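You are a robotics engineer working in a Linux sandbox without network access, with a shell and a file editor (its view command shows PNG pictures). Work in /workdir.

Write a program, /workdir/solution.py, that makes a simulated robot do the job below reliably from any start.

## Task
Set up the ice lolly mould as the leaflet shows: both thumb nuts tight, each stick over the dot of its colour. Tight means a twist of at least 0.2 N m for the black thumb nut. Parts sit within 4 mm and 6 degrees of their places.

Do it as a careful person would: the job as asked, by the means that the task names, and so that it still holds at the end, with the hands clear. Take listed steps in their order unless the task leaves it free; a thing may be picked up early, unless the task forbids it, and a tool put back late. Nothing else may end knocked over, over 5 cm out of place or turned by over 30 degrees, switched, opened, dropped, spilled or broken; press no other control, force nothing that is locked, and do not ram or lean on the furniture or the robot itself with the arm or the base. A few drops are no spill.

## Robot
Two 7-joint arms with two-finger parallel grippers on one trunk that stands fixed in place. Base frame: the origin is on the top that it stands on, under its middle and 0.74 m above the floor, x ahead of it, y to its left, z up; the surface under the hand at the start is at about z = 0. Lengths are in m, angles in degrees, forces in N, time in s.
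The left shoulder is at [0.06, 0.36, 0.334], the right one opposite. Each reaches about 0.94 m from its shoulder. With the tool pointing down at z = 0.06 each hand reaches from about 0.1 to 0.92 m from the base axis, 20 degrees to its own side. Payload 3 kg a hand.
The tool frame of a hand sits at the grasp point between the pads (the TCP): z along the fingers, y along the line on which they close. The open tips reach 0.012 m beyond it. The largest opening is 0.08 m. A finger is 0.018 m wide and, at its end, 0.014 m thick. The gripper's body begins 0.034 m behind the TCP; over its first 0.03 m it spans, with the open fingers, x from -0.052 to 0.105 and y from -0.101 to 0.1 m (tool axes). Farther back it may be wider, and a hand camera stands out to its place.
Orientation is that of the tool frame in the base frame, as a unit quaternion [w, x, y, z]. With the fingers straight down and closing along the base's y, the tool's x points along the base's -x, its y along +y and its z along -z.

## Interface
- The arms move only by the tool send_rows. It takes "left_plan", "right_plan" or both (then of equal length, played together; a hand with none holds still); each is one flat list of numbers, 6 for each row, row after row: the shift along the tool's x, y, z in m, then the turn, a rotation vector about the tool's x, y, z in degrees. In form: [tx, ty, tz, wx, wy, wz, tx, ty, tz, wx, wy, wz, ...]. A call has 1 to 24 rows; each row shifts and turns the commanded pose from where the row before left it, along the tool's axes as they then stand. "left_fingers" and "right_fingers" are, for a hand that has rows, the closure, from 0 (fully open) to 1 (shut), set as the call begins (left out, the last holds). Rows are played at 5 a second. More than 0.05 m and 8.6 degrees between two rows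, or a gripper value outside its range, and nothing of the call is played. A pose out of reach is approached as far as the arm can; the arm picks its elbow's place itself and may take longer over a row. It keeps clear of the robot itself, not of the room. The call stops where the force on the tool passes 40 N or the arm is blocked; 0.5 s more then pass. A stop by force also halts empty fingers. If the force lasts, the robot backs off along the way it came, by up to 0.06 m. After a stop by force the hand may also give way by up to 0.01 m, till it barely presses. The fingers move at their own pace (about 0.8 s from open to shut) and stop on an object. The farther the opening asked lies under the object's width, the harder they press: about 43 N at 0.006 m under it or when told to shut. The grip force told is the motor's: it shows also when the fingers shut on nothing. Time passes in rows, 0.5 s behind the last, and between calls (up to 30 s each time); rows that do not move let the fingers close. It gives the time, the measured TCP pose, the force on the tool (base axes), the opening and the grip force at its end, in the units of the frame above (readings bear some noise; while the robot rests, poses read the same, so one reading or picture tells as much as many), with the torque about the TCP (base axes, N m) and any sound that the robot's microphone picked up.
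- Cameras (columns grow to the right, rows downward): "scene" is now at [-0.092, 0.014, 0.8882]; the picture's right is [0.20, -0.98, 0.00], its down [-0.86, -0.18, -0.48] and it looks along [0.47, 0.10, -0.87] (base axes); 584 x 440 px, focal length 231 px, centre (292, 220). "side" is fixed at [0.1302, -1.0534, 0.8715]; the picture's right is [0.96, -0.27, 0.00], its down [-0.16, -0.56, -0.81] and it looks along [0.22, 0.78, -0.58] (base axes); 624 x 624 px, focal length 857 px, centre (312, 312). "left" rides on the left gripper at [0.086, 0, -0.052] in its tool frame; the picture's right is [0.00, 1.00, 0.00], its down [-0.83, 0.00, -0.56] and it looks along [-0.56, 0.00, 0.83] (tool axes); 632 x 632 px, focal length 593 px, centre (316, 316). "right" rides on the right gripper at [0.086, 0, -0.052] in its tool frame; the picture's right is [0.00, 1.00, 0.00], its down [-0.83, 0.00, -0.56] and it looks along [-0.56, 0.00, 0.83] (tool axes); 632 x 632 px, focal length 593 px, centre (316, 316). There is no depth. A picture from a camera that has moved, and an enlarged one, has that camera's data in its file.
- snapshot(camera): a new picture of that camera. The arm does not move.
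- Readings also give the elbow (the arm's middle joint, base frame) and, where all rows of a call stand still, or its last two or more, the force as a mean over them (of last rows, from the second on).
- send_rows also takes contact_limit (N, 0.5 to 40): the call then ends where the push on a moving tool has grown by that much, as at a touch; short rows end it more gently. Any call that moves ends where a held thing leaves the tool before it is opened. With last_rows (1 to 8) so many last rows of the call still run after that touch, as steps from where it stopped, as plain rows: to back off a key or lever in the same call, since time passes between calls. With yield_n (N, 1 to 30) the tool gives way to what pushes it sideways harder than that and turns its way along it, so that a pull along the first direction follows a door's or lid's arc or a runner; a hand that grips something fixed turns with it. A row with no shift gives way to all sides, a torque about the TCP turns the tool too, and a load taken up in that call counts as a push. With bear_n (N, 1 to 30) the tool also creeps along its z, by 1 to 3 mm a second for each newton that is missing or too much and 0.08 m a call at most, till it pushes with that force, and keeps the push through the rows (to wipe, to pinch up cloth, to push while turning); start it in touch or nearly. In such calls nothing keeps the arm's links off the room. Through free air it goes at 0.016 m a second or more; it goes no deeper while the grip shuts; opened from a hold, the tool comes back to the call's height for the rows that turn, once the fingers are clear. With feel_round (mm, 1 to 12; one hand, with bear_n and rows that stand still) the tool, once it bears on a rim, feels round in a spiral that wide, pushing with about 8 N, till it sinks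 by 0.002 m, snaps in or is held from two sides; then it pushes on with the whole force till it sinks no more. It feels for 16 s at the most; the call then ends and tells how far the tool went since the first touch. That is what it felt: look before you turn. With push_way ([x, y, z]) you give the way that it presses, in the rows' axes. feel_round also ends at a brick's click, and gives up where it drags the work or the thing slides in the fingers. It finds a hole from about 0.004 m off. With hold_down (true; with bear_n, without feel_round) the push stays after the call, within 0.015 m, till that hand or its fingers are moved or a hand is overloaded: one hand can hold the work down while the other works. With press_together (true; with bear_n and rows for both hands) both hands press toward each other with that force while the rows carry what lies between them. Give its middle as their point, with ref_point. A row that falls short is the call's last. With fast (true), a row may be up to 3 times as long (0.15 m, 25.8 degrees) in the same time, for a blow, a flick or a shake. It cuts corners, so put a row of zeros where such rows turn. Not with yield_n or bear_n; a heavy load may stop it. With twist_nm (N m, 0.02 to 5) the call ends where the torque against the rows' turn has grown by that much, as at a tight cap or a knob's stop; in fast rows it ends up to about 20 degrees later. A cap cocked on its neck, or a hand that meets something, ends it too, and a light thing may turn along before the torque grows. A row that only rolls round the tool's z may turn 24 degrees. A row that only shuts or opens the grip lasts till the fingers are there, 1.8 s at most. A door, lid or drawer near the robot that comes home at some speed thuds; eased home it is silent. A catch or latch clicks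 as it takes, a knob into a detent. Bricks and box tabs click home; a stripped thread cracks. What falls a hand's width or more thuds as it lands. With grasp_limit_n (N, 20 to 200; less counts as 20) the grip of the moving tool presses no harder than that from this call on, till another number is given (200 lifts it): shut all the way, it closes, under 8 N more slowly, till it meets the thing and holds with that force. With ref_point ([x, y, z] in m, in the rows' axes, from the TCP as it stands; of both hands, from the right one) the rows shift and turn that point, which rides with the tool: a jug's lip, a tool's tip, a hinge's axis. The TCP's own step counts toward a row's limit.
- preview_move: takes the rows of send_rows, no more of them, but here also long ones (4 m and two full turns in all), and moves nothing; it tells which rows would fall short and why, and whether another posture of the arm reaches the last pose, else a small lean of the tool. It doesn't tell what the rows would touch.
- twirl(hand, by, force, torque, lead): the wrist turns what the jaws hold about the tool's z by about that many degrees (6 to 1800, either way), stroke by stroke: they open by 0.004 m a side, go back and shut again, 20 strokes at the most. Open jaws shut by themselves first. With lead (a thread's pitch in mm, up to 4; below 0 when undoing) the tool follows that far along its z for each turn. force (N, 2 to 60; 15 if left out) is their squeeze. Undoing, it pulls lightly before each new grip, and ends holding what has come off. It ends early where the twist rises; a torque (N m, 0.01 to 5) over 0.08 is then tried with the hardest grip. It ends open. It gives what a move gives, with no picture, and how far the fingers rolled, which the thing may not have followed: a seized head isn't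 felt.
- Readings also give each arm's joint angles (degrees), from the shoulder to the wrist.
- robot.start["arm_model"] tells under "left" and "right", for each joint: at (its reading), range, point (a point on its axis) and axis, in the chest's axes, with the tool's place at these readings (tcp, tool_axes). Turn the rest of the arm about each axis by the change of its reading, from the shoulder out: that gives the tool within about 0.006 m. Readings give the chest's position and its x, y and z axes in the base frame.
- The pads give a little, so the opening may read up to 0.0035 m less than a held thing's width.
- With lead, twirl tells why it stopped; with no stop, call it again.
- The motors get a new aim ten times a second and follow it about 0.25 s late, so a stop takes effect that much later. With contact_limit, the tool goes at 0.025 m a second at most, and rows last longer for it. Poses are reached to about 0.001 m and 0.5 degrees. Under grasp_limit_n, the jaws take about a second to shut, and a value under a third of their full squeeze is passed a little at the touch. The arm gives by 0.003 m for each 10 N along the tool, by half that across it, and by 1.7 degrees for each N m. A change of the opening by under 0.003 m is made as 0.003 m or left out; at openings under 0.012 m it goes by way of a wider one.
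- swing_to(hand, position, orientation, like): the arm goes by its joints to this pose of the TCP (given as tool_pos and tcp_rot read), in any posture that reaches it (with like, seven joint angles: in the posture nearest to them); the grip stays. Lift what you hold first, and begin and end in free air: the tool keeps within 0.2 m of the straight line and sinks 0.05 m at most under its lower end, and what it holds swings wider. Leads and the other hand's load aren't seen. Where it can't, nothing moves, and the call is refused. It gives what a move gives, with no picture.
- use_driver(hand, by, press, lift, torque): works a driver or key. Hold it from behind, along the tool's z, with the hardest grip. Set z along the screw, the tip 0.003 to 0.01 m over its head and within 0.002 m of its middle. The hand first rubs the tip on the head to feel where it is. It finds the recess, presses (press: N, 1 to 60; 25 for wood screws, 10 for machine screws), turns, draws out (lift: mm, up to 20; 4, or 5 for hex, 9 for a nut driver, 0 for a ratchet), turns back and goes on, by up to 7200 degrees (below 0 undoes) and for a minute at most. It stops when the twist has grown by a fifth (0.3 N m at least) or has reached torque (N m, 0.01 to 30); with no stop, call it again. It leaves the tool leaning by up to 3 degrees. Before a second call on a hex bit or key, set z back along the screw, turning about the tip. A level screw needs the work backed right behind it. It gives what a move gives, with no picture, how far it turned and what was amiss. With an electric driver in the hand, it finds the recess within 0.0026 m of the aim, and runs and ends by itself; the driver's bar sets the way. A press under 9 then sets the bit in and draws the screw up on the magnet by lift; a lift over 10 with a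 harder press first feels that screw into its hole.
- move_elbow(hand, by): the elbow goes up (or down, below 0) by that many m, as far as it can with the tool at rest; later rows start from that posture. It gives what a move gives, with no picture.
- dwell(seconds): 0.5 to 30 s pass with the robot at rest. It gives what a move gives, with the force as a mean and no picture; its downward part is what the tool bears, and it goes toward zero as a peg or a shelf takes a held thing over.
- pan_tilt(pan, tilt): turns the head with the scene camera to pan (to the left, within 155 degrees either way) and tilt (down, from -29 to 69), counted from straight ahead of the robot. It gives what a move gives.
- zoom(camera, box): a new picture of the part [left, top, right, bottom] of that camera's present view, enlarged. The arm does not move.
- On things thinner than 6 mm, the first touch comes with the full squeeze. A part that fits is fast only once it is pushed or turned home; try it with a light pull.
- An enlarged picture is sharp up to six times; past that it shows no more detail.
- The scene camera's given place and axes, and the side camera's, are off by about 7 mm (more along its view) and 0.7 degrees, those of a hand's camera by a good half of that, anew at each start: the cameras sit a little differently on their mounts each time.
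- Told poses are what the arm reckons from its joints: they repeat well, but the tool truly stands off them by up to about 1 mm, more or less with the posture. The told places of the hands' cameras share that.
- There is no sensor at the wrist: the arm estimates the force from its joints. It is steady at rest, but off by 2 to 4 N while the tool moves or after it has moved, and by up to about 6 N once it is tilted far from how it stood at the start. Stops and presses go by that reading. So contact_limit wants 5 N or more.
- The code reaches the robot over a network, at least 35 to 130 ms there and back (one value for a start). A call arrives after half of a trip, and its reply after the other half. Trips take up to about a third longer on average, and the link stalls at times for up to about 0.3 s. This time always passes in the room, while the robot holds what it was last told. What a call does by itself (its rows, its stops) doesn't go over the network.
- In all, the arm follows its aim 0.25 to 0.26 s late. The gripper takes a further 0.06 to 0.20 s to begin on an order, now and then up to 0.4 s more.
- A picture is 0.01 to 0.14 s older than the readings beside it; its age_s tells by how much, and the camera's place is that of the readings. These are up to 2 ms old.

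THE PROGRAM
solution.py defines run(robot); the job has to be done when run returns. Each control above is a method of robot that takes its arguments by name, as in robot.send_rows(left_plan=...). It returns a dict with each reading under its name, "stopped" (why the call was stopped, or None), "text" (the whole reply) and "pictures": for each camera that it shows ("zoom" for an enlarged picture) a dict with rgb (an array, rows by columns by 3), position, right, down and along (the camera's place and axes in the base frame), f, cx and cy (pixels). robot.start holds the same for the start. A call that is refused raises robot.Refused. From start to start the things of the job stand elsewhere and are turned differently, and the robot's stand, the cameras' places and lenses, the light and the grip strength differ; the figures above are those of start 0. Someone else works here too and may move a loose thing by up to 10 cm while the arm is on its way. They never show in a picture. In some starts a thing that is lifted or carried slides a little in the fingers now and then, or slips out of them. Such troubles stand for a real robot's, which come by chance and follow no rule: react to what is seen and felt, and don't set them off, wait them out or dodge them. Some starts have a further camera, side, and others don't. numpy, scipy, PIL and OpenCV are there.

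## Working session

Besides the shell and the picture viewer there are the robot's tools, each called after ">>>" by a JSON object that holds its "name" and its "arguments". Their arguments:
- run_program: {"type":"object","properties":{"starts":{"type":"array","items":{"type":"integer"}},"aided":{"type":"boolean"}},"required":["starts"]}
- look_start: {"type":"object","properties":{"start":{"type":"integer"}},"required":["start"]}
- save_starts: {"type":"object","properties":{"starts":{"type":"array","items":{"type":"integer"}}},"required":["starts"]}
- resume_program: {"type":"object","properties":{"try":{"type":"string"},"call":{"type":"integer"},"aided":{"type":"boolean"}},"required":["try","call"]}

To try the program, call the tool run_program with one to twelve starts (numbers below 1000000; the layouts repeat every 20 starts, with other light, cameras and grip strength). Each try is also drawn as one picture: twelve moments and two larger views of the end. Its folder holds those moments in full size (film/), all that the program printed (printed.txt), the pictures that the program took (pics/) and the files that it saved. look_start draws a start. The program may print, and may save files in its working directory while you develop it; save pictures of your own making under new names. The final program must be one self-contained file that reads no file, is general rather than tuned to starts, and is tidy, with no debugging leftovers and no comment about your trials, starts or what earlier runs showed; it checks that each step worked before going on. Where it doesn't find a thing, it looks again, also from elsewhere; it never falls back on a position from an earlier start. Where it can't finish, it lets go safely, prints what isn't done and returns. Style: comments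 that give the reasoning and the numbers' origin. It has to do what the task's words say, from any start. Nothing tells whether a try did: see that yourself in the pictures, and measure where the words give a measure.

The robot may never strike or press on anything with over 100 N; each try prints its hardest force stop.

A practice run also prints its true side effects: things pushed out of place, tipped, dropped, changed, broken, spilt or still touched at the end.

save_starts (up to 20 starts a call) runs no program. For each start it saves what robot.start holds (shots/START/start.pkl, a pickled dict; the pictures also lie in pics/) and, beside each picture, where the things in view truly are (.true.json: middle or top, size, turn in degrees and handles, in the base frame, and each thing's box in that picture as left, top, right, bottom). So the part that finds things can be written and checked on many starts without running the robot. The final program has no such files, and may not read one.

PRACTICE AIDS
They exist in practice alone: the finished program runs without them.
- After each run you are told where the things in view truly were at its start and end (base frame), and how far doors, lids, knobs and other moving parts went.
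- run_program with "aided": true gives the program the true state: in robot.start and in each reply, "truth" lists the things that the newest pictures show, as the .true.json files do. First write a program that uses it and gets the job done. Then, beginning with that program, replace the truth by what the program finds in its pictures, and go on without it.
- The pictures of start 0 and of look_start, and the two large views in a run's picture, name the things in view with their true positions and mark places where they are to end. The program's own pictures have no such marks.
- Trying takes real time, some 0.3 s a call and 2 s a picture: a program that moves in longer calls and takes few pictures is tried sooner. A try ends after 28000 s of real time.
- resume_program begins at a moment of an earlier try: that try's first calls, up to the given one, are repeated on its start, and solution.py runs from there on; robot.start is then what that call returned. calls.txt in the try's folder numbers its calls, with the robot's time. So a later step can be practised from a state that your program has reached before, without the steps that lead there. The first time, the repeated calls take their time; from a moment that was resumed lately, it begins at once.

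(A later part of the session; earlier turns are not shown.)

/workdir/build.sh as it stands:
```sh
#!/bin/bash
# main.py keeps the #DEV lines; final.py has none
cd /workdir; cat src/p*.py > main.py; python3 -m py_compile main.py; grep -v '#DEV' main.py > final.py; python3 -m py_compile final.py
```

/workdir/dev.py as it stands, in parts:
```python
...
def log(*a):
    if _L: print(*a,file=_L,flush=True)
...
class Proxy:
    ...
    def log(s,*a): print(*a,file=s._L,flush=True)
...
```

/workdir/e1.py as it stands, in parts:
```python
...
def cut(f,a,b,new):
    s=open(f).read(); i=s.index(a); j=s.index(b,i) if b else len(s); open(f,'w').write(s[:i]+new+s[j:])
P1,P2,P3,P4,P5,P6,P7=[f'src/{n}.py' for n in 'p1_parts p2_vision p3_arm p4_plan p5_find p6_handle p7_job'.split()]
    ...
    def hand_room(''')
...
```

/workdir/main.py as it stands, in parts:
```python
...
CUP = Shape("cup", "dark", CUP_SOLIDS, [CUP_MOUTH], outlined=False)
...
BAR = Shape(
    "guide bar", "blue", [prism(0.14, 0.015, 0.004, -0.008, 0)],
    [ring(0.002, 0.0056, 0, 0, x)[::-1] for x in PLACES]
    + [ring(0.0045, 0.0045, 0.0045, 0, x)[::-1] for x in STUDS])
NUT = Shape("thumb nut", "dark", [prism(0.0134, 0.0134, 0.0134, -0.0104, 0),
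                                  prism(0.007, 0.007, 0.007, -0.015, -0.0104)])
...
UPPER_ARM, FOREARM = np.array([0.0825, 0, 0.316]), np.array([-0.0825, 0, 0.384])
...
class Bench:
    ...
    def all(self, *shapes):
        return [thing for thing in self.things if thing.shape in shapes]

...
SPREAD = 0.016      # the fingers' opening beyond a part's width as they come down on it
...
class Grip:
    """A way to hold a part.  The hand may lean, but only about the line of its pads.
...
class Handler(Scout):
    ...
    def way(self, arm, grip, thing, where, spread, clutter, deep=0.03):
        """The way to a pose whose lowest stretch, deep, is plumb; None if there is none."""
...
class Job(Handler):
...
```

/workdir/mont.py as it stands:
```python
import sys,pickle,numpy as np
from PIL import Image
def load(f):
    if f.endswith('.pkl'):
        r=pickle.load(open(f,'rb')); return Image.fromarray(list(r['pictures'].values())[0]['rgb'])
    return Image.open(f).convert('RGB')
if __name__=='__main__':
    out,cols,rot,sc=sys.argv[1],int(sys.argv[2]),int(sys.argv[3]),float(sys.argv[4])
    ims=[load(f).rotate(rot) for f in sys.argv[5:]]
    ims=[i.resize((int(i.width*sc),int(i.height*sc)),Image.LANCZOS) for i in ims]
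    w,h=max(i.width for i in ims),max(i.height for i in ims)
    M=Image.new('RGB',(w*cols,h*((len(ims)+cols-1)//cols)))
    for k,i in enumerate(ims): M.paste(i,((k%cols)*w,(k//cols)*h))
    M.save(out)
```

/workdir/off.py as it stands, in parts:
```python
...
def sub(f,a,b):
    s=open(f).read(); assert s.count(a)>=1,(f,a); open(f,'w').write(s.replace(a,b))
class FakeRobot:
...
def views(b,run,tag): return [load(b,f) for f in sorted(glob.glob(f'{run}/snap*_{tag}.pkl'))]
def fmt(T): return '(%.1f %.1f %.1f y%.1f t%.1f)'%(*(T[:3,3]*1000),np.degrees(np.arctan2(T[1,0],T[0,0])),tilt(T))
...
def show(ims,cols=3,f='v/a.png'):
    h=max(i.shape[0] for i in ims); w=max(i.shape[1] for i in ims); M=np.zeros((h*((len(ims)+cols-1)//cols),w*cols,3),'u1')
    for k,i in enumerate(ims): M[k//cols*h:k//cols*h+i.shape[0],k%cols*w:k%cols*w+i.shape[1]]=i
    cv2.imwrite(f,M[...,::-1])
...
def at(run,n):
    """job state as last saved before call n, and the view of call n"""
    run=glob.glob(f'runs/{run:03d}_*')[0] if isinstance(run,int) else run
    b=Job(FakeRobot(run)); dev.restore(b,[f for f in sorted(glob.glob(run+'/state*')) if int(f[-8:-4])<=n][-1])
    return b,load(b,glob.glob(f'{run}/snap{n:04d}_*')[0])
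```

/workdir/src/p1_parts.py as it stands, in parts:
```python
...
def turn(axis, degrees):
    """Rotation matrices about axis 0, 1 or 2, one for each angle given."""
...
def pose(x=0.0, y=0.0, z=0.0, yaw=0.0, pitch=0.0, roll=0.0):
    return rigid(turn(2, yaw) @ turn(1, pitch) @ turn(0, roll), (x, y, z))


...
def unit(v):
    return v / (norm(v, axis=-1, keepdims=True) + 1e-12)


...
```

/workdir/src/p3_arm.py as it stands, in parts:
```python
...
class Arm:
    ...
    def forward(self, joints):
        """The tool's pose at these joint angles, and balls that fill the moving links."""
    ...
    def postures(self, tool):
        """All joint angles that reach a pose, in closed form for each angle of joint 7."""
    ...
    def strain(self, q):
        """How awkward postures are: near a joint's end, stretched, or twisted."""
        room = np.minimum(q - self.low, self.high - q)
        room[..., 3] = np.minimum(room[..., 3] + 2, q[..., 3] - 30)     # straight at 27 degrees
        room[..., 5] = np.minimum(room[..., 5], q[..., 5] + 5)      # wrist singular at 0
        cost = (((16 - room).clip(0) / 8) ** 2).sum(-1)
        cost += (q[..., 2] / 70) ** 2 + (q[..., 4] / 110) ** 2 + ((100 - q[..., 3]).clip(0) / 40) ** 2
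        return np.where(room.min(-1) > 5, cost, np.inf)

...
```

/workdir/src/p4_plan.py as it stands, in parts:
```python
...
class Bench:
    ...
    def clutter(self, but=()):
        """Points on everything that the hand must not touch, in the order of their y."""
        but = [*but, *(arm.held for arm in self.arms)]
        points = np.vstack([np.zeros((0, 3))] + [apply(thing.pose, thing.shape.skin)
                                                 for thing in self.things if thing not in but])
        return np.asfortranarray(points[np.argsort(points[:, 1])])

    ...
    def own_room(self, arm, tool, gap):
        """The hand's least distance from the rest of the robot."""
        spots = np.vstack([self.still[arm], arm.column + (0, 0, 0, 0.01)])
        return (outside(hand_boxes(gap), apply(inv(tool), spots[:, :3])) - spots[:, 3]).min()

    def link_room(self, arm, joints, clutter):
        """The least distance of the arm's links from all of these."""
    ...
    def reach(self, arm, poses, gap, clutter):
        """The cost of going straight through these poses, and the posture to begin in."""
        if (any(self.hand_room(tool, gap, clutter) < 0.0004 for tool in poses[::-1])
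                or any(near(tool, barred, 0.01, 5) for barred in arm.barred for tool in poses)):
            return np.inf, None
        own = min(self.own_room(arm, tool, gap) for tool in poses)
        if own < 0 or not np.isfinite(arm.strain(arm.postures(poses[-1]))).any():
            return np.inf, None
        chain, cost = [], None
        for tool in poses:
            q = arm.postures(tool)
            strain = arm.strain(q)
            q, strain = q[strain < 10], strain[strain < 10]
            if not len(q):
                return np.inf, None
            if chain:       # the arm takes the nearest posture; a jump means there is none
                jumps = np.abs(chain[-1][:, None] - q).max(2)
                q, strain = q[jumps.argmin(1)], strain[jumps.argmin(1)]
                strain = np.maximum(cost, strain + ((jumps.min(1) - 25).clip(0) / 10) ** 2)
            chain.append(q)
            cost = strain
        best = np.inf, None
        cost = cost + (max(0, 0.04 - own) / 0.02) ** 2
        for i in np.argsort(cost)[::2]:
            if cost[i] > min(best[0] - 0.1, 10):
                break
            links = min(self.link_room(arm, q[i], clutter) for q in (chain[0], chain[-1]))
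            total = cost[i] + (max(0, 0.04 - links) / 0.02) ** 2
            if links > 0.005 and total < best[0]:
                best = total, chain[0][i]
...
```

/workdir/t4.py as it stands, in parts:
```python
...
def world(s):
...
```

View /workdir/v/a.png

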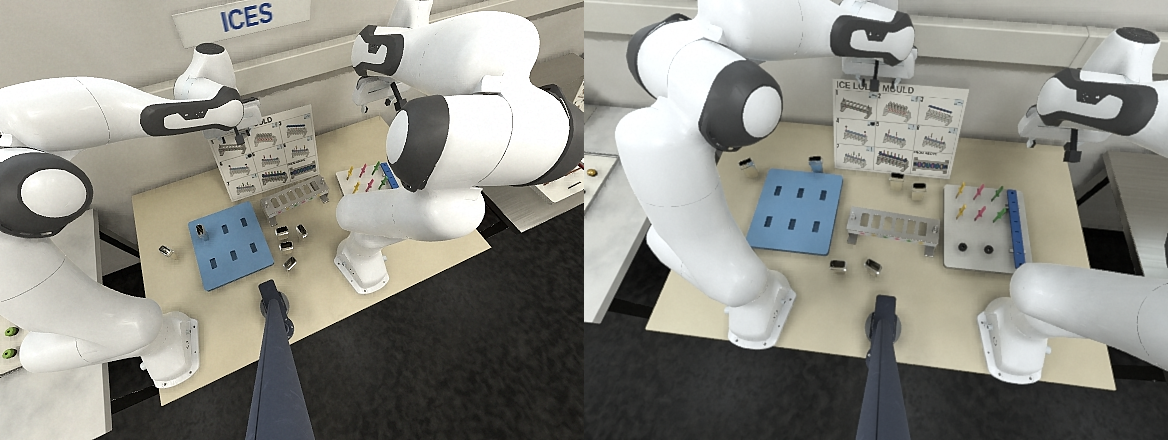

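```bash
cd /workdir
./ln 017_start11 135 139; echo; ./ln 017_start19 120 124; echo; W=330 ./ln 017_start4 302 305; echo; ./ln 017_start2 182 187;  ./ln 017_start12 158 160; ./ln 017_start5 134 137; ./ln 017_start17 395 397; echo; ./ln 017_start9 270 279;./ln 017_start9 300 301
```

```text
#135 215.6 rows r {'contact_limit': 8} p[0.0978 0.0926 0.0866] F[-0.3 0.9 2.6] g0.061/0.1 q[13 37 66 141 -60 39 -127]
#136 217.3 rows r {'lim': 200 'fingers': 1.0} p[0.0978 0.0926 0.0867] F[-0.2 1.2 2.7] g0.0452/42.9 q[13 37 66 141 -60 39 -127]
#137 218.4 rows r  p[0.0974 0.0923 0.1166] F[0.1 1.3 -1.5] g0.0452/43.2 q[7 34 73 142 -55 41 -130]
#138 219.8 rows r  p[0.0923 0.1025 0.2328] F[-0.5 1.6 -0.2] g0.0452/43.0 q[-13 34 100 139 -42 56 -135]
 REFUSED swing_to it found no way there; nothing moved {'position': [0.242 0.028 0.256] 'like': [3.585 5.239 74.351 128.696 -31.996 82.884 -57.8]}
TROUBLE swing_to was refused: it found no way there; nothing moved

#120 227.6 rows l  p[0.3136 0.2537 0.1601] F[-1.4 -0.4 -0.2] g0.0451/29.1 q[67 -47 -62 174 -57 50 -83]
held cup [-0.6 -0.4  0.2] [-0.4 -0.8  0.2] 1.0
base frame (271.4 221.5 0.0 y37.2 t0.0) (271.3 221.4 -0.7 y37.1 t0.1) 0.98
miss [0.61 0.33 0.35]
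#122 229.8 rows l {'contact_limit': 6} p[0.3138 0.2539 0.1525] F[2.3 -0.1 -0.8] g0.0451/29.1 q[68 -45 -63 174 -58 48 -82]
entry True 4.9
#123 230.6 rows l {'contact_limit': 6} p[0.3138 0.2539 0.1525] F[2.2 -0.1 -0.9] g0.0451/28.7 q[68 -45 -63 174 -58 48 -82] !! left hand out of reach approached as far as the arm can: row 1 (row 1: the arm would meet the robot's bod
TROUBLE the left arm fell short: None

#302 608.3 swing_to r  p[0.2841 -0.4086 0.1662] F[-0.1 -0.7 -0.9] g0.0426/0.1 q[-124 84 99 162 -59 102 55]
#303 609.9 rows r  p[0.2832 -0.4095 0.1664] F[-0.3 -0.6 -0.7] g0.0426/0.0 q[-124 84 99 162 -59 102 55]
see thumb nut (237.6 -396.7 35.0 y-0.0 t0.0) (237.8 -396.8 36.1 y-0.4 t0.0) 1.0 True
#305 612.8 rows r  p[0.2478 -0.3991 0.0921] F[-0.1 -1.1 -0.2] g0.0426/0.0 q[-135 30 105 174 -41 52 31] !! right hand out of reach approached as far as the arm can: row 5 (row 5: the arm would meet the robot's body; short by 0.021 m and 0.0 degrees)
TROUBLE the right arm fell short: None

#182 299.9 rows l  p[0.3098 0.1496 0.234] F[0.1 0.4 0.5] g0.0539/0.0 q[49 -28 -13 160 1 54 -138]
confirm cup (-0.1 -0.8 -0.5 y-0.4 t0.8) 1.0 1.0
PLAN cup left 2.2 1.8 (1.6 0.0 3.4 y180.0 t160.0) 1 (285.8 529.7 85.8 y89.5 t0.0)
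#184 302.0 rows l {'lim': 200 'fingers': 0.238} p[0.3098 0.1496 0.2339] F[-0.2 0.3 0.5] g0.0609/0.1 q[49 -28 -13 160 1 54 -138]
#185 306.8 swing_to l  p[0.2864 0.5735 0.2353] F[0.9 0.1 1.1] g0.0609/0.1 q[-42 -25 -8 158 11 63 34]
#186 307.6 rows l  p[0.2866 0.5733 0.2352] F[1.0 0.1 1.2] g0.0609/0.2 q[-42 -25 -8 158 11 63 34]
see cup (285.8 529.7 85.8 y89.5 t0.0) (285.4 530.6 86.1 y89.9 t0.0) 0.89 False
TROUBLE the cup is not where it was
#158 260.6 swing_to l  p[0.2859 0.5732 0.2355] F[1.2 1.3 0.5] g0.0612/0.1 q[-43 -25 -7 158 11 63 34]
#159 261.4 rows l  p[0.2859 0.5737 0.2357] F[1.2 1.3 0.4] g0.0612/0.0 q[-43 -25 -7 158 11 63 34]
see cup (285.4 530.0 85.8 y89.6 t0.0) (285.4 529.8 86.4 y89.4 t0.0) 0.95 False
TROUBLE the cup is not where it was
#134 239.9 rows l {'lim': 200 'fingers': 0.238} p[0.2996 0.163 0.2341] F[-0.3 -0.3 -0.5] g0.0613/0.0 q[43 -31 -7 163 4 55 -138]
#135 244.6 swing_to l  p[0.3087 0.598 0.2359] F[-2.5 2.0 0.1] g0.0613/0.0 q[-48 -13 -4 146 17 72 27]
#136 245.3 rows l  p[0.3089 0.5975 0.2358] F[-2.3 1.4 0.6] g0.0613/0.1 q[-48 -13 -4 146 17 72 27]
see cup (306.3 527.6 85.8 y88.1 t0.0) (306.7 526.8 85.7 y90.2 t0.0) 0.86 False
TROUBLE the cup is not where it was
#395 685.8 swing_to r  p[0.5003 -0.4128 0.2339] F[-1.8 4.3 1.2] g0.061/0.0 q[-4 -9 -6 144 12 47 -108]
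#396 686.6 rows r  p[0.5004 -0.4126 0.2339] F[-1.8 4.3 1.2] g0.061/0.0 q[-4 -9 -6 144 12 47 -108]
see cup (500.3 -391.8 82.0 y90.0 t0.0) (500.3 -391.8 82.0 y90.0 t0.0) 0.0 False
TROUBLE the cup is not where it was

held thumb nut [ 1.   0.1 -0.8] [ 0.8  0.8 -0.1] 0.82
base frame (268.3 -126.5 0.0 y1.2 t0.0) (273.7 -126.5 5.6 y0.6 t0.6) 0.82
miss [0.44 0.81 0.98]
#271 387.6 rows l  p[0.1467 -0.1294 0.1342] F[-0.3 0.1 0.0] g0.0252/38.1 q[71 10 8 142 32 24 -84]
#272 388.4 rows l  p[0.1468 -0.1294 0.1343] F[-0.5 -0.1 -0.1] g0.0252/37.9 q[71 10 8 142 32 24 -84]
held thumb nut [ 1.1  0.1 -0.8] [ 0.9  0.8 -0.2] 0.84
base frame (268.3 -126.5 0.0 y1.2 t0.0) (274.1 -126.4 5.8 y0.5 t0.6) 0.73
miss [0.16 0.37 0.54]
#274 390.1 rows l {'contact_limit': 6} p[0.1464 -0.1293 0.1275] F[-0.3 -0.5 -1.0] g0.0252/38.0 q[71 11 9 142 33 23 -85]
entry True 4.3
lowered (-0.6 0.2 -0.3 y0.2 t0.3)
#275 391.1 rows l {'lim': 200 'fingers': 0.562} p[0.1464 -0.1293 0.1275] F[-0.5 -0.4 -1.2] g0.0352/0.1 q[71 11 9 142 33 23 -85]
#276 392.2 rows l  p[0.147 -0.1294 0.1575] F[-0.2 -0.6 0.6] g0.0352/0.0 q[71 7 8 142 30 27 -82]
#277 393.0 rows l  p[0.147 -0.1249 0.1657] F[-0.5 0.0 -0.5] g0.0352/0.0 q[73 5 6 142 16 28 -69]
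#278 393.8 rows l  p[0.1469 -0.125 0.1656] F[-0.4 0.1 -0.5] g0.0352/0.0 q[73 5 6 142 17 28 -69]
confirm thumb nut (-2.9 -2.8 -2.3 y0.4 t0.3) 4.8 0.31
NOT CONFIRMED
TIGHTEN left 4.1 [ 84.   4.  -4. 138.   1.  38.  19.]
#300 593.4 rows r  p[0.2386 -0.4068 0.0739] F[-0.1 1.0 1.6] g0.0425/0.3 q[-124 22 96 172 -35 48 24]
see thumb nut (237.0 -406.9 36.3 y0.6 t0.0) (237.0 -406.9 36.3 y0.6 t0.0) 0.0 False
TROUBLE the thumb nut is not where it was
```

```bash
cd /workdir && export OMP_NUM_THREADS=1 && cat > t6.py <<'E'
from off import *
b=Job(FakeRobot('runs/017_start16'))
def swivel(a,j):
    q=j*a.signs; R=turn(2,q[0])@turn(1,q[1])@turn(2,q[2]); e=R@UPPER_ARM; w=e+R@turn(1,q[3])@FOREARM
    n=unit(w); up=unit(np.array([0,0,1.])-n[2]*n); return np.degrees(np.arctan2(e@np.cross(up,n),e@up))*a.out
D=[]
for f in glob.glob('runs/017_*/log.txt'):
    last={}
    for l in open(f):
        m=re.match(r'  #(\d+) \S+ \S+ (\w+) (\w) .*?p(\[.*?\]) F.*? q(\[.*?\])',l)
        if not m: continue
        a=b.arms[m[3]=='r']; p=np.array(eval(m[4])); q=np.array(eval(m[5]),float); s=swivel(a,q)
        if m[2]=='send_rows' and m[3] in last:
            p0,q0,s0=last[m[3]]
            if norm(p-p0)>.025: D.append((s0,s-s0,(p-p0)[2]*1000,q0,q,f[14:-8],m[1]))
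        last[m[3]]=p,q,s
D.sort(key=lambda d:-abs(d[0]))
for d in D[:60:3]+sorted(D,key=lambda d:-abs(d[1]))[:10]: print('%.0f %+.0f dz%.0f'%d[:3],d[3].astype(int),d[4].astype(int),*d[5:])
E
python3 t6.py | tr -s ' '
```

```text
-83 +0 dz-94 [ 90 84 -97 162 58 95 -71] [ 92 81 -77 168 77 85 -72] 1 284
-83 +0 dz30 [ 89 80 -68 166 84 82 -73] [ 92 80 -75 168 78 85 -72] 1 289
81 -48 dz-68 [-130 82 99 163 -57 97 61] [-139 34 104 174 -41 53 39] 4 363
66 +2 dz-40 [ 29 71 75 76 -67 81 -78] [ 28 75 74 76 -71 79 -77] 1 337
61 -0 dz46 [ 29 69 70 77 -64 77 -194] [ 30 66 72 75 -62 80 -195] 1 343
52 -11 dz-73 [ 68 -63 -52 170 -49 70 -83] [ 67 -47 -61 174 -57 50 -82] 19 119
-45 -24 dz0 [-11 -49 69 168 61 54 -89] [ 0 -73 74 174 72 75 -86] 1 222
40 +1 dz-96 [ 33 55 52 82 -35 63 -76] [ 37 63 47 82 -39 55 -75] 9 248
39 +0 dz99 [ 36 61 46 85 -38 51 -66] [ 32 54 52 83 -34 62 -78] 4 268
39 +0 dz-37 [ 43 62 45 60 -41 72 24] [ 44 65 44 61 -42 69 24] 6 319
37 +0 dz30 [ 44 63 42 63 -40 67 25] [ 44 61 43 63 -39 70 24] 6 325
34 +7 dz70 [ 44 -42 -56 172 -50 47 66] [ 42 -55 -46 169 -41 64 64] 6 341
34 -2 dz105 [ 22 52 44 106 -90 6 -136] [ 3 37 62 123 -70 9 -152] 1 204
33 +17 dz70 [-139 34 104 174 -41 53 39] [-147 56 116 172 -40 76 44] 4 364
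30 +5 dz31 [ 99 -32 -70 170 -57 34 -178] [ 94 -40 -63 170 -53 43 -180] 4 416
26 +14 dz70 [-132 27 108 174 -43 52 21] [-143 48 123 173 -40 74 23] 4 335
25 +1 dz-73 [ 10 31 54 118 -26 18 -192] [ 24 41 41 110 -34 14 -187] 6 169
22 +13 dz70 [-124 22 96 172 -35 48 24] [-145 41 118 172 -35 70 28] 9 302
18 -0 dz30 [ 50 54 23 76 -22 54 -192] [ 50 51 24 77 -22 57 -192] 6 98
17 +1 dz-73 [ 50 43 25 73 -18 68 -194] [ 50 48 24 76 -20 60 -193] 6 92
81 -59 dz-93 [-119 81 97 156 -56 104 53] [-124 22 95 172 -35 48 24] 9 299
82 -56 dz-76 [-117 83 100 162 -60 104 46] [-132 27 108 174 -43 52 21] 4 334
83 -54 dz-74 [-124 84 99 162 -59 102 55] [-135 30 105 174 -41 52 31] 4 305
81 -48 dz-68 [-130 82 99 163 -57 97 61] [-139 34 104 174 -41 53 39] 4 363
15 -26 dz120 [-107 19 51 141 -30 30 67] [-120 -12 67 140 15 46 34] 12 115
-45 -24 dz0 [-11 -49 69 168 61 54 -89] [ 0 -73 74 174 72 75 -86] 1 222
-9 +23 dz-116 [-115 -10 63 140 12 46 36] [-108 18 52 142 -29 30 66] 12 109
38 -21 dz-58 [ 80 -45 -58 172 -59 68 -196] [ 79 -20 -58 173 -58 42 -196] 1 175
53 -19 dz-40 [ 55 -58 -67 169 -62 63 73] [ 49 -38 -66 172 -57 42 70] 6 335
33 +17 dz70 [-139 34 104 174 -41 53 39] [-147 56 116 172 -40 76 44] 4 364
```

```bash
cd /workdir && export OMP_NUM_THREADS=1 && cat > e2.py <<'E'
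from e1 import *
sub(P3,'np.minimum(room[..., 3] + 2, q','np.minimum(room[..., 3], q')
cut(P4,'        chain, cost = [], None','        best = np.inf, None','''        q = arm.postures(poses[0])
        cost = arm.strain(q)
        chain, cost = [q[cost < 10]], cost[cost < 10]
        for tool in poses[1:]:      # the arm takes the nearest posture; a jump means there is none
            q = arm.postures(tool)
            if not len(q) or not np.isfinite(cost).any():
                return np.inf, None
            q = q[cdist(chain[-1], q).argmin(1)]
            jump = np.abs(q - chain[-1]).max(1)
            cost = np.maximum(cost, arm.strain(q) + ((jump - 25).clip(0) / 10) ** 2)
            chain.append(q)
''')
E
python3 e2.py; ./build.sh; cat > t6.py <<'E'
from t4 import *
b=world(16); a=b.arms[1]
for q in ((30,-15,-100,115,0,70,0),(30,-15,-100,115,15,70,0),(30,-15,-100,115,-15,70,0),(30,-15,-90,110,15,70,0)): print(q,fmt(a.forward(np.array(q))[0]))
th=min(b.all(NUT),key=lambda t:norm(t.pose[:2,3]-(.06,-.36)))
b.things=[t for t in b.things if t is th or t.shape not in (CUP,NUT,BAR)]; cl=b.clutter(but=[th])
print('    '+''.join('%-6d'%y for y in range(-180,180,30)))
for p in range(-25,56,5):
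    s=''
    for y in range(-180,180,5):
        g=Grip(pose(0,0,-.013,y),p,.026,0,.012); W=pose(*th.pose[:3,3]); T=W@g.tool; gap=.042; q=a.postures(T)
        s+='h' if b.hand_room(T,gap,cl)<.0004 else 'o' if b.own_room(a,T,gap)<0 else '.' if not np.isfinite(a.strain(q)).any() else '#' if b.way(a,g,th,W,SPREAD,cl) else '+'
    print('%3d'%p,s)
E
python3 t6.py
```

```text
(30, -15, -100, 115, 0, 70, 0) (242.4 -863.1 324.1 y111.6 t163.4)
(30, -15, -100, 115, 15, 70, 0) (280.8 -852.1 339.7 y106.8 t150.3)
(30, -15, -100, 115, -15, 70, 0) (203.3 -879.8 318.0 y116.7 t173.2)
(30, -15, -90, 110, 15, 70, 0) (362.7 -833.5 403.4 y115.3 t150.9)
    -180  -150  -120  -90   -60   -30   0     30    60    90    120   150   
-25 hhhhhhhhhhhhhhhhhhhoooooooooooooooooooooooooooooohhhhhhhhhhhhhhhhhhhhhhh
-20 hhhhhhhhhhhhhhhhhhhoooooooooooooooooooooooooooooohhhhhhhhhhhhhhhhhhhhhhh
-15 hhhh.hhhhhhhhhhhhhhhoooooooooooooooooooooooooooohhhhhhhhhhhhhhhhhhhhhhhh
-10 hhhhoohhhhhohhhhhhhhhooooooooooooooooooooooooooohhhhhhhhhhhh..hhhhhhhhhh
 -5 hhhhoooohhhoohhhhhhhhooooooooooooooooooooooooooohhhhhhhhhhh...hhhhhhhhhh
  0 hhhhoooohhhhhhhhhhhhhhoooooooooooooo+ooooooohhhhhhhhhhhhhh+++++hhhhhhhhh
  5 hhhhoooooooohhhhhhhhhhhooooooooooooo..oooooohhhoohhhhhhhh++++++hhhhhhhhh
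 10 hhhhoooooooohhhhhhhhhhhhooooooooooo.....oohhhhhohhhhhhhhhoo....hhhhhhhhh
 15 hhhhoooooooohhhhhhhhhhhhhoooooooooo......hhhhhhhhhhhhhhhoooooo.....oohhh
 20 ooooooooooooohhhhhhhhhhhhhoooooooo......hhhhhhhhhhhhhhhooooooooooooooooo
 25 ooooooooooooohhhhhhhhhhhhhh+++.........hhhhhhhhhhhhhhhhooooooooooooooooo
 30 ooooooooooooohhhhhhhhhhhhhhhhhhhhhhhhhhhhhhhhhhhhhhhhhoooooooooooooooooo
 35 ooooooooooooohhhhhhhhhhhhhhhhhhhhhhhhhhhhhhhhhhhhhhhhhoooooooooooooooooo
 40 ooooooooooooohhhhhhhhhhhhhhhhhhhhhhhhhhhhhhhhhhhhhhhhooooooooooooooooooo
 45 ooooooooooooohhhhhhhhhhhhhhhhhhhhhhhhhhhhhhhhhhhhhhhhooooooooooooooooooo
 50 oooooooooooo#hhhhhhhhhhhhhhhhhhhhhhhhhhhhhhhhhhhhhhhhooooooooooooooooooo
 55 hhhhhhhhhhhhhhhhhhhhhhhhhhhhhhhhhhhhhhhhhhhhhhhhhhhhhooohhhhhhhhhhhhhhhh
```

```bash
cd /workdir && export OMP_NUM_THREADS=1 && ./ln 017_start9 495 538 | grep -v -e '^#.*rows r  p' | cut -c1-130 | tail -42 | head -24; cat > t5.py <<'E'
from off import *
b=Job(FakeRobot('runs/017_start18')); V=[v for v in views(b,'runs/017_start18','survey') if v.arm and v.tool[2,3]<.45]
ims=[cv2.resize(v.raw[::-1,::-1],None,fx=.5,fy=.5) for v in V]
for n in (269,273): ims.append(cv2.resize(at('runs/017_start9',n+(n==269))[1].raw[::-1,::-1],None,fx=.5,fy=.5))
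f=sorted(glob.glob('runs/017_start9/snap*'))[-1]; ims.append(at('runs/017_start9',int(f[-14:-10]))[1].raw[::-1,::-1][130:446,160:476])
show(ims,4)
a=b.arms[1]; q0=np.array([-13,34,100,139,-42,56,-135.]); q1=np.array([3.585,5.239,74.351,128.696,-31.996,82.884,-57.8]); cl=b.clutter()
print([(round(b.link_room(a,q0+t*(q1-q0),cl),3),round(b.own_room(a,a.forward(q0+t*(q1-q0))[0],.045),3)) for t in np.linspace(0,1,6)])
E
python3 t5.py | sed 's/np.float64//g'
```

```text
miss [0.25 1.1  0.26]
held green stick [ 1.1 -0.1  0.2] [-0.3 -2.2  0.3] 0.98
base guide bar (266.8 -121.5 98.8 y179.0 t0.2) (266.7 -122.2 99.2 y179.0 t0.1) 0.93
miss [0.32 2.2  0.22]
held green stick [-1.1  0.1 -0.4] [ 0.2  2.2 -0.2] 0.98
base guide bar (266.8 -121.5 98.8 y179.0 t0.2) (266.7 -122.1 99.4 y179.0 t0.1) 0.94
miss [0.2 2.  0.2]
held green stick [ 0.8 -0.1  0.3] [-0.2 -1.7  0.2] 0.91
base guide bar (266.8 -121.5 98.8 y179.0 t0.2) (266.7 -122.2 99.5 y179.0 t0.1) 0.94
miss [0.07 1.8  0.27]
held green stick [-0.9  0.1 -0.3] [ 0.3  1.7 -0.3] 0.98
base guide bar (266.8 -121.5 98.8 y179.0 t0.2) (266.7 -122.2 98.8 y179.0 t0.2) 0.93
miss [0.22 2.43 1.22]
held green stick [ 1.2 -0.1  0.4] [-0.2 -2.3  0.2] 0.94
base guide bar (266.8 -121.5 98.8 y179.0 t0.2) (266.8 -122.2 99.6 y179.0 t0.1) 0.94
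miss [0.17 3.07 0.88]
#514 862.1 rows r {'contact_limit': 6} p[0.2487 -0.1204 0.1951] F[0.1 -0.4 1.6] g0.0059/38.0 q[47 -17 12 158 -10 61 -24] !! stoppe
entry False 0.7
held green stick [-0.7 -0.  -0.1] [-0.1  1.4  0.1] 0.94
base guide bar (266.8 -121.5 98.8 y179.0 t0.2) (267.1 -122.0 99.2 y179.0 t0.2) 0.95
miss [ 0.61  2.24 32.08]
held green stick [-0.6  0.  -0.1] [ 0.1  1.1 -0.2] 0.99
base guide bar (266.8 -121.5 98.8 y179.0 t0.2) (267.1 -122.1 99.0 y179.0 t0.2) 0.94
miss [0.41 2.16 0.32]
[((0.064), (0.019)), ((0.066), (0.035)), ((0.072), (0.025)), ((0.067), (0.038)), ((0.063), (0.043)), ((0.067), (0.058))]
```

View /workdir/v/a.png

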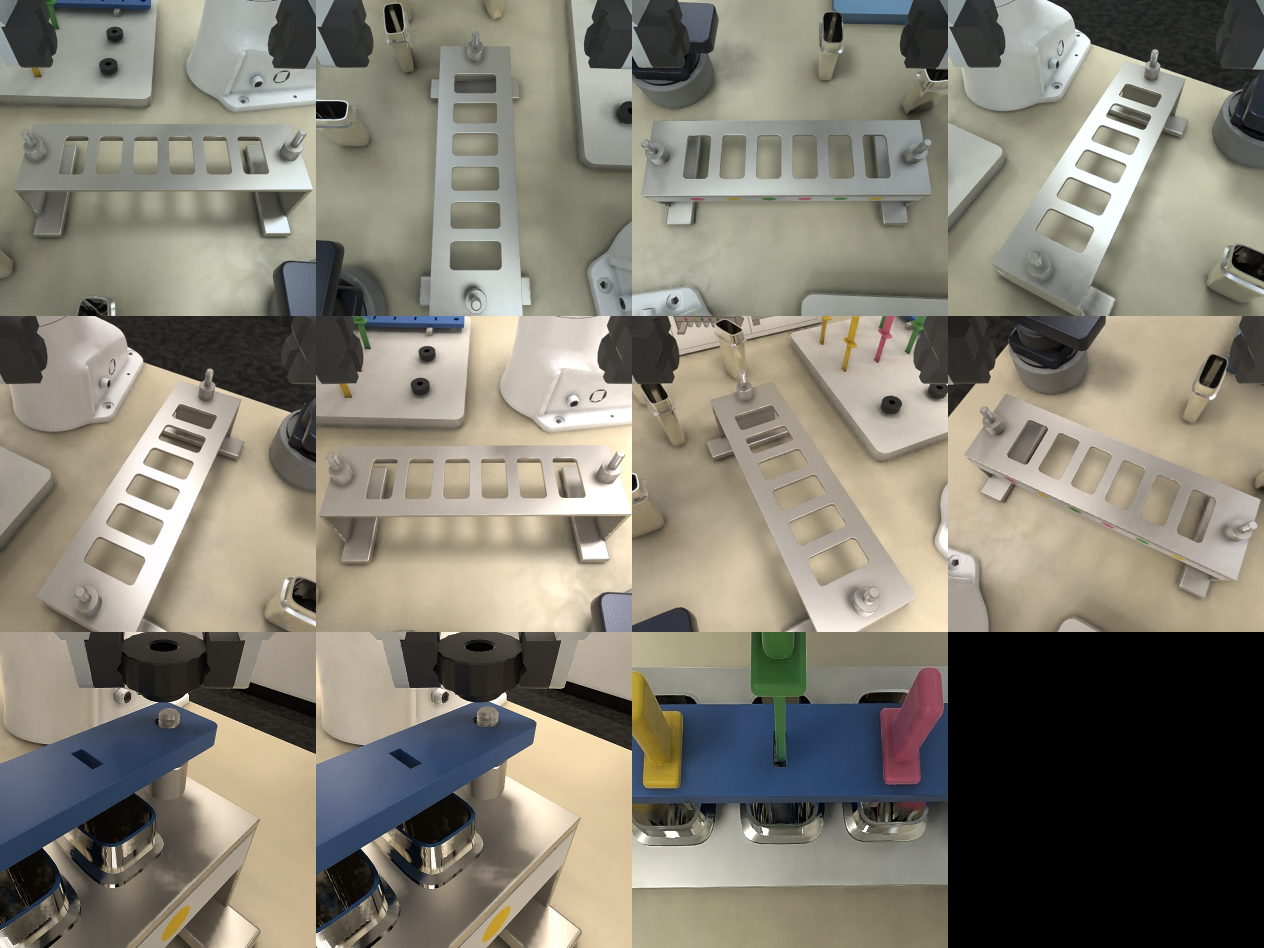

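```bash
cd /workdir && grep -h -B6 'confirm guide' runs/017*/log.txt | grep -e lowered -e confirm; grep -h -e '^entry' -e ^felt runs/017*/log.txt | sort | awk '{printf "%s%s%s ",substr($1,1,1),substr($2,1,1),$3}'; echo; grep -h '^confirm' runs/017*/log.txt | awk '{n=$2; k[n]=k[n] " " $(NF-1) "/" $NF} END{for(i in k) print i,k[i]}'; python3 mont.py v/a.png 5 0 0.42 $(for i in $(seq 0 19); do echo shots/$i/pics/000_scene.png; done)
```

```text
lowered (0.4 0.2 0.9 y-0.2 t0.0)
confirm guide bar (0.5 -0.1 0.3 y-0.2 t0.4) 1.1 0.83
lowered (0.1 -0.1 1.3 y0.1 t0.3)
confirm guide bar (0.3 -0.2 0.3 y-0.0 t0.2) 0.9 0.96
lowered (-0.9 0.2 1.5 y0.1 t0.7)
confirm guide bar (-0.8 0.2 0.6 y0.1 t0.2) 1.4 0.96
lowered (-0.5 0.4 8.1 y0.2 t0.1)
confirm guide bar (-0.9 0.3 8.6 y0.2 t0.0) 8.8 0.95
eF-0.4 eF0.3 eF0.7 eF0.9 eF4.0 eF4.2 eF4.4 eF4.5 eT4.3 eT4.9 eT7.2 eT7.3 eT7.3 eT7.4 eT7.4 eT7.5 eT7.5 eT7.5 eT7.6 eT7.6 eT7.6 eT7.7 eT7.7 eT7.7 eT7.7 eT7.7 eT7.7 eT7.7 eT7.8 eT7.8 eT7.8 eT7.8 eT7.8 eT7.9 eT7.9 eT7.9 eT7.9 eT7.9 eT7.9 eT7.9 eT7.9 eT7.9 eT7.9 eT7.9 eT8.0 eT8.0 eT8.0 eT8.0 eT8.1 eT8.1 eT8.1 eT8.1 eT8.1 eT8.1 eT8.1 eT8.2 eT8.3 eT8.3 eT8.3 eT8.3 eT8.3 eT8.3 eT8.6 eT8.6 eT8.6 eT8.8 eT8.8 eT8.8 eT9.2 fT3.7 fT4.2 fT4.3 fT4.3 fT4.8 
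guide  1.1/0.83 0.9/0.96 1.4/0.96 8.8/0.95
yellow  1.7/1.0 1.6/1.0 1.8/1.0 1.8/1.0
pink  1.2/0.95 0.8/1.0 1.1/0.97 0.9/1.0
thumb  1.0/0.63 2.3/0.56 1.7/0.52 2.1/0.16 1.6/0.85 2.6/0.65 2.4/0.5 0.6/0.54 8.0/0.55 4.8/0.31 2.3/0.7
cup  0.7/0.95 3.0/0.83 1.0/0.94 0.4/1.0 0.5/0.98 0.7/0.95 0.6/1.0 0.8/0.94 0.9/0.95 0.9/1.0 0.8/0.99 0.6/0.99 1.0/1.0 0.8/1.0 0.8/0.86 0.4/0.94 0.4/0.88 0.6/0.91 1.0/1.0 0.9/0.91 1.0/0.9 0.6/1.0 1.0/1.0 0.8/1.0 1.1/0.98 1.2/1.0 1.5/0.97 2.6/0.85 1.2/0.95 0.8/0.88 0.7/0.87 1.5/1.0 0.5/0.97 1.0/0.98 0.9/0.97 0.7/0.84 0.8/0.97 1.0/0.98 0.8/1.0 0.8/1.0 0.8/1.0 1.0/1.0 1.2/1.0 1.1/0.98
green  1.1/0.92 0.6/1.0 1.7/0.96
```

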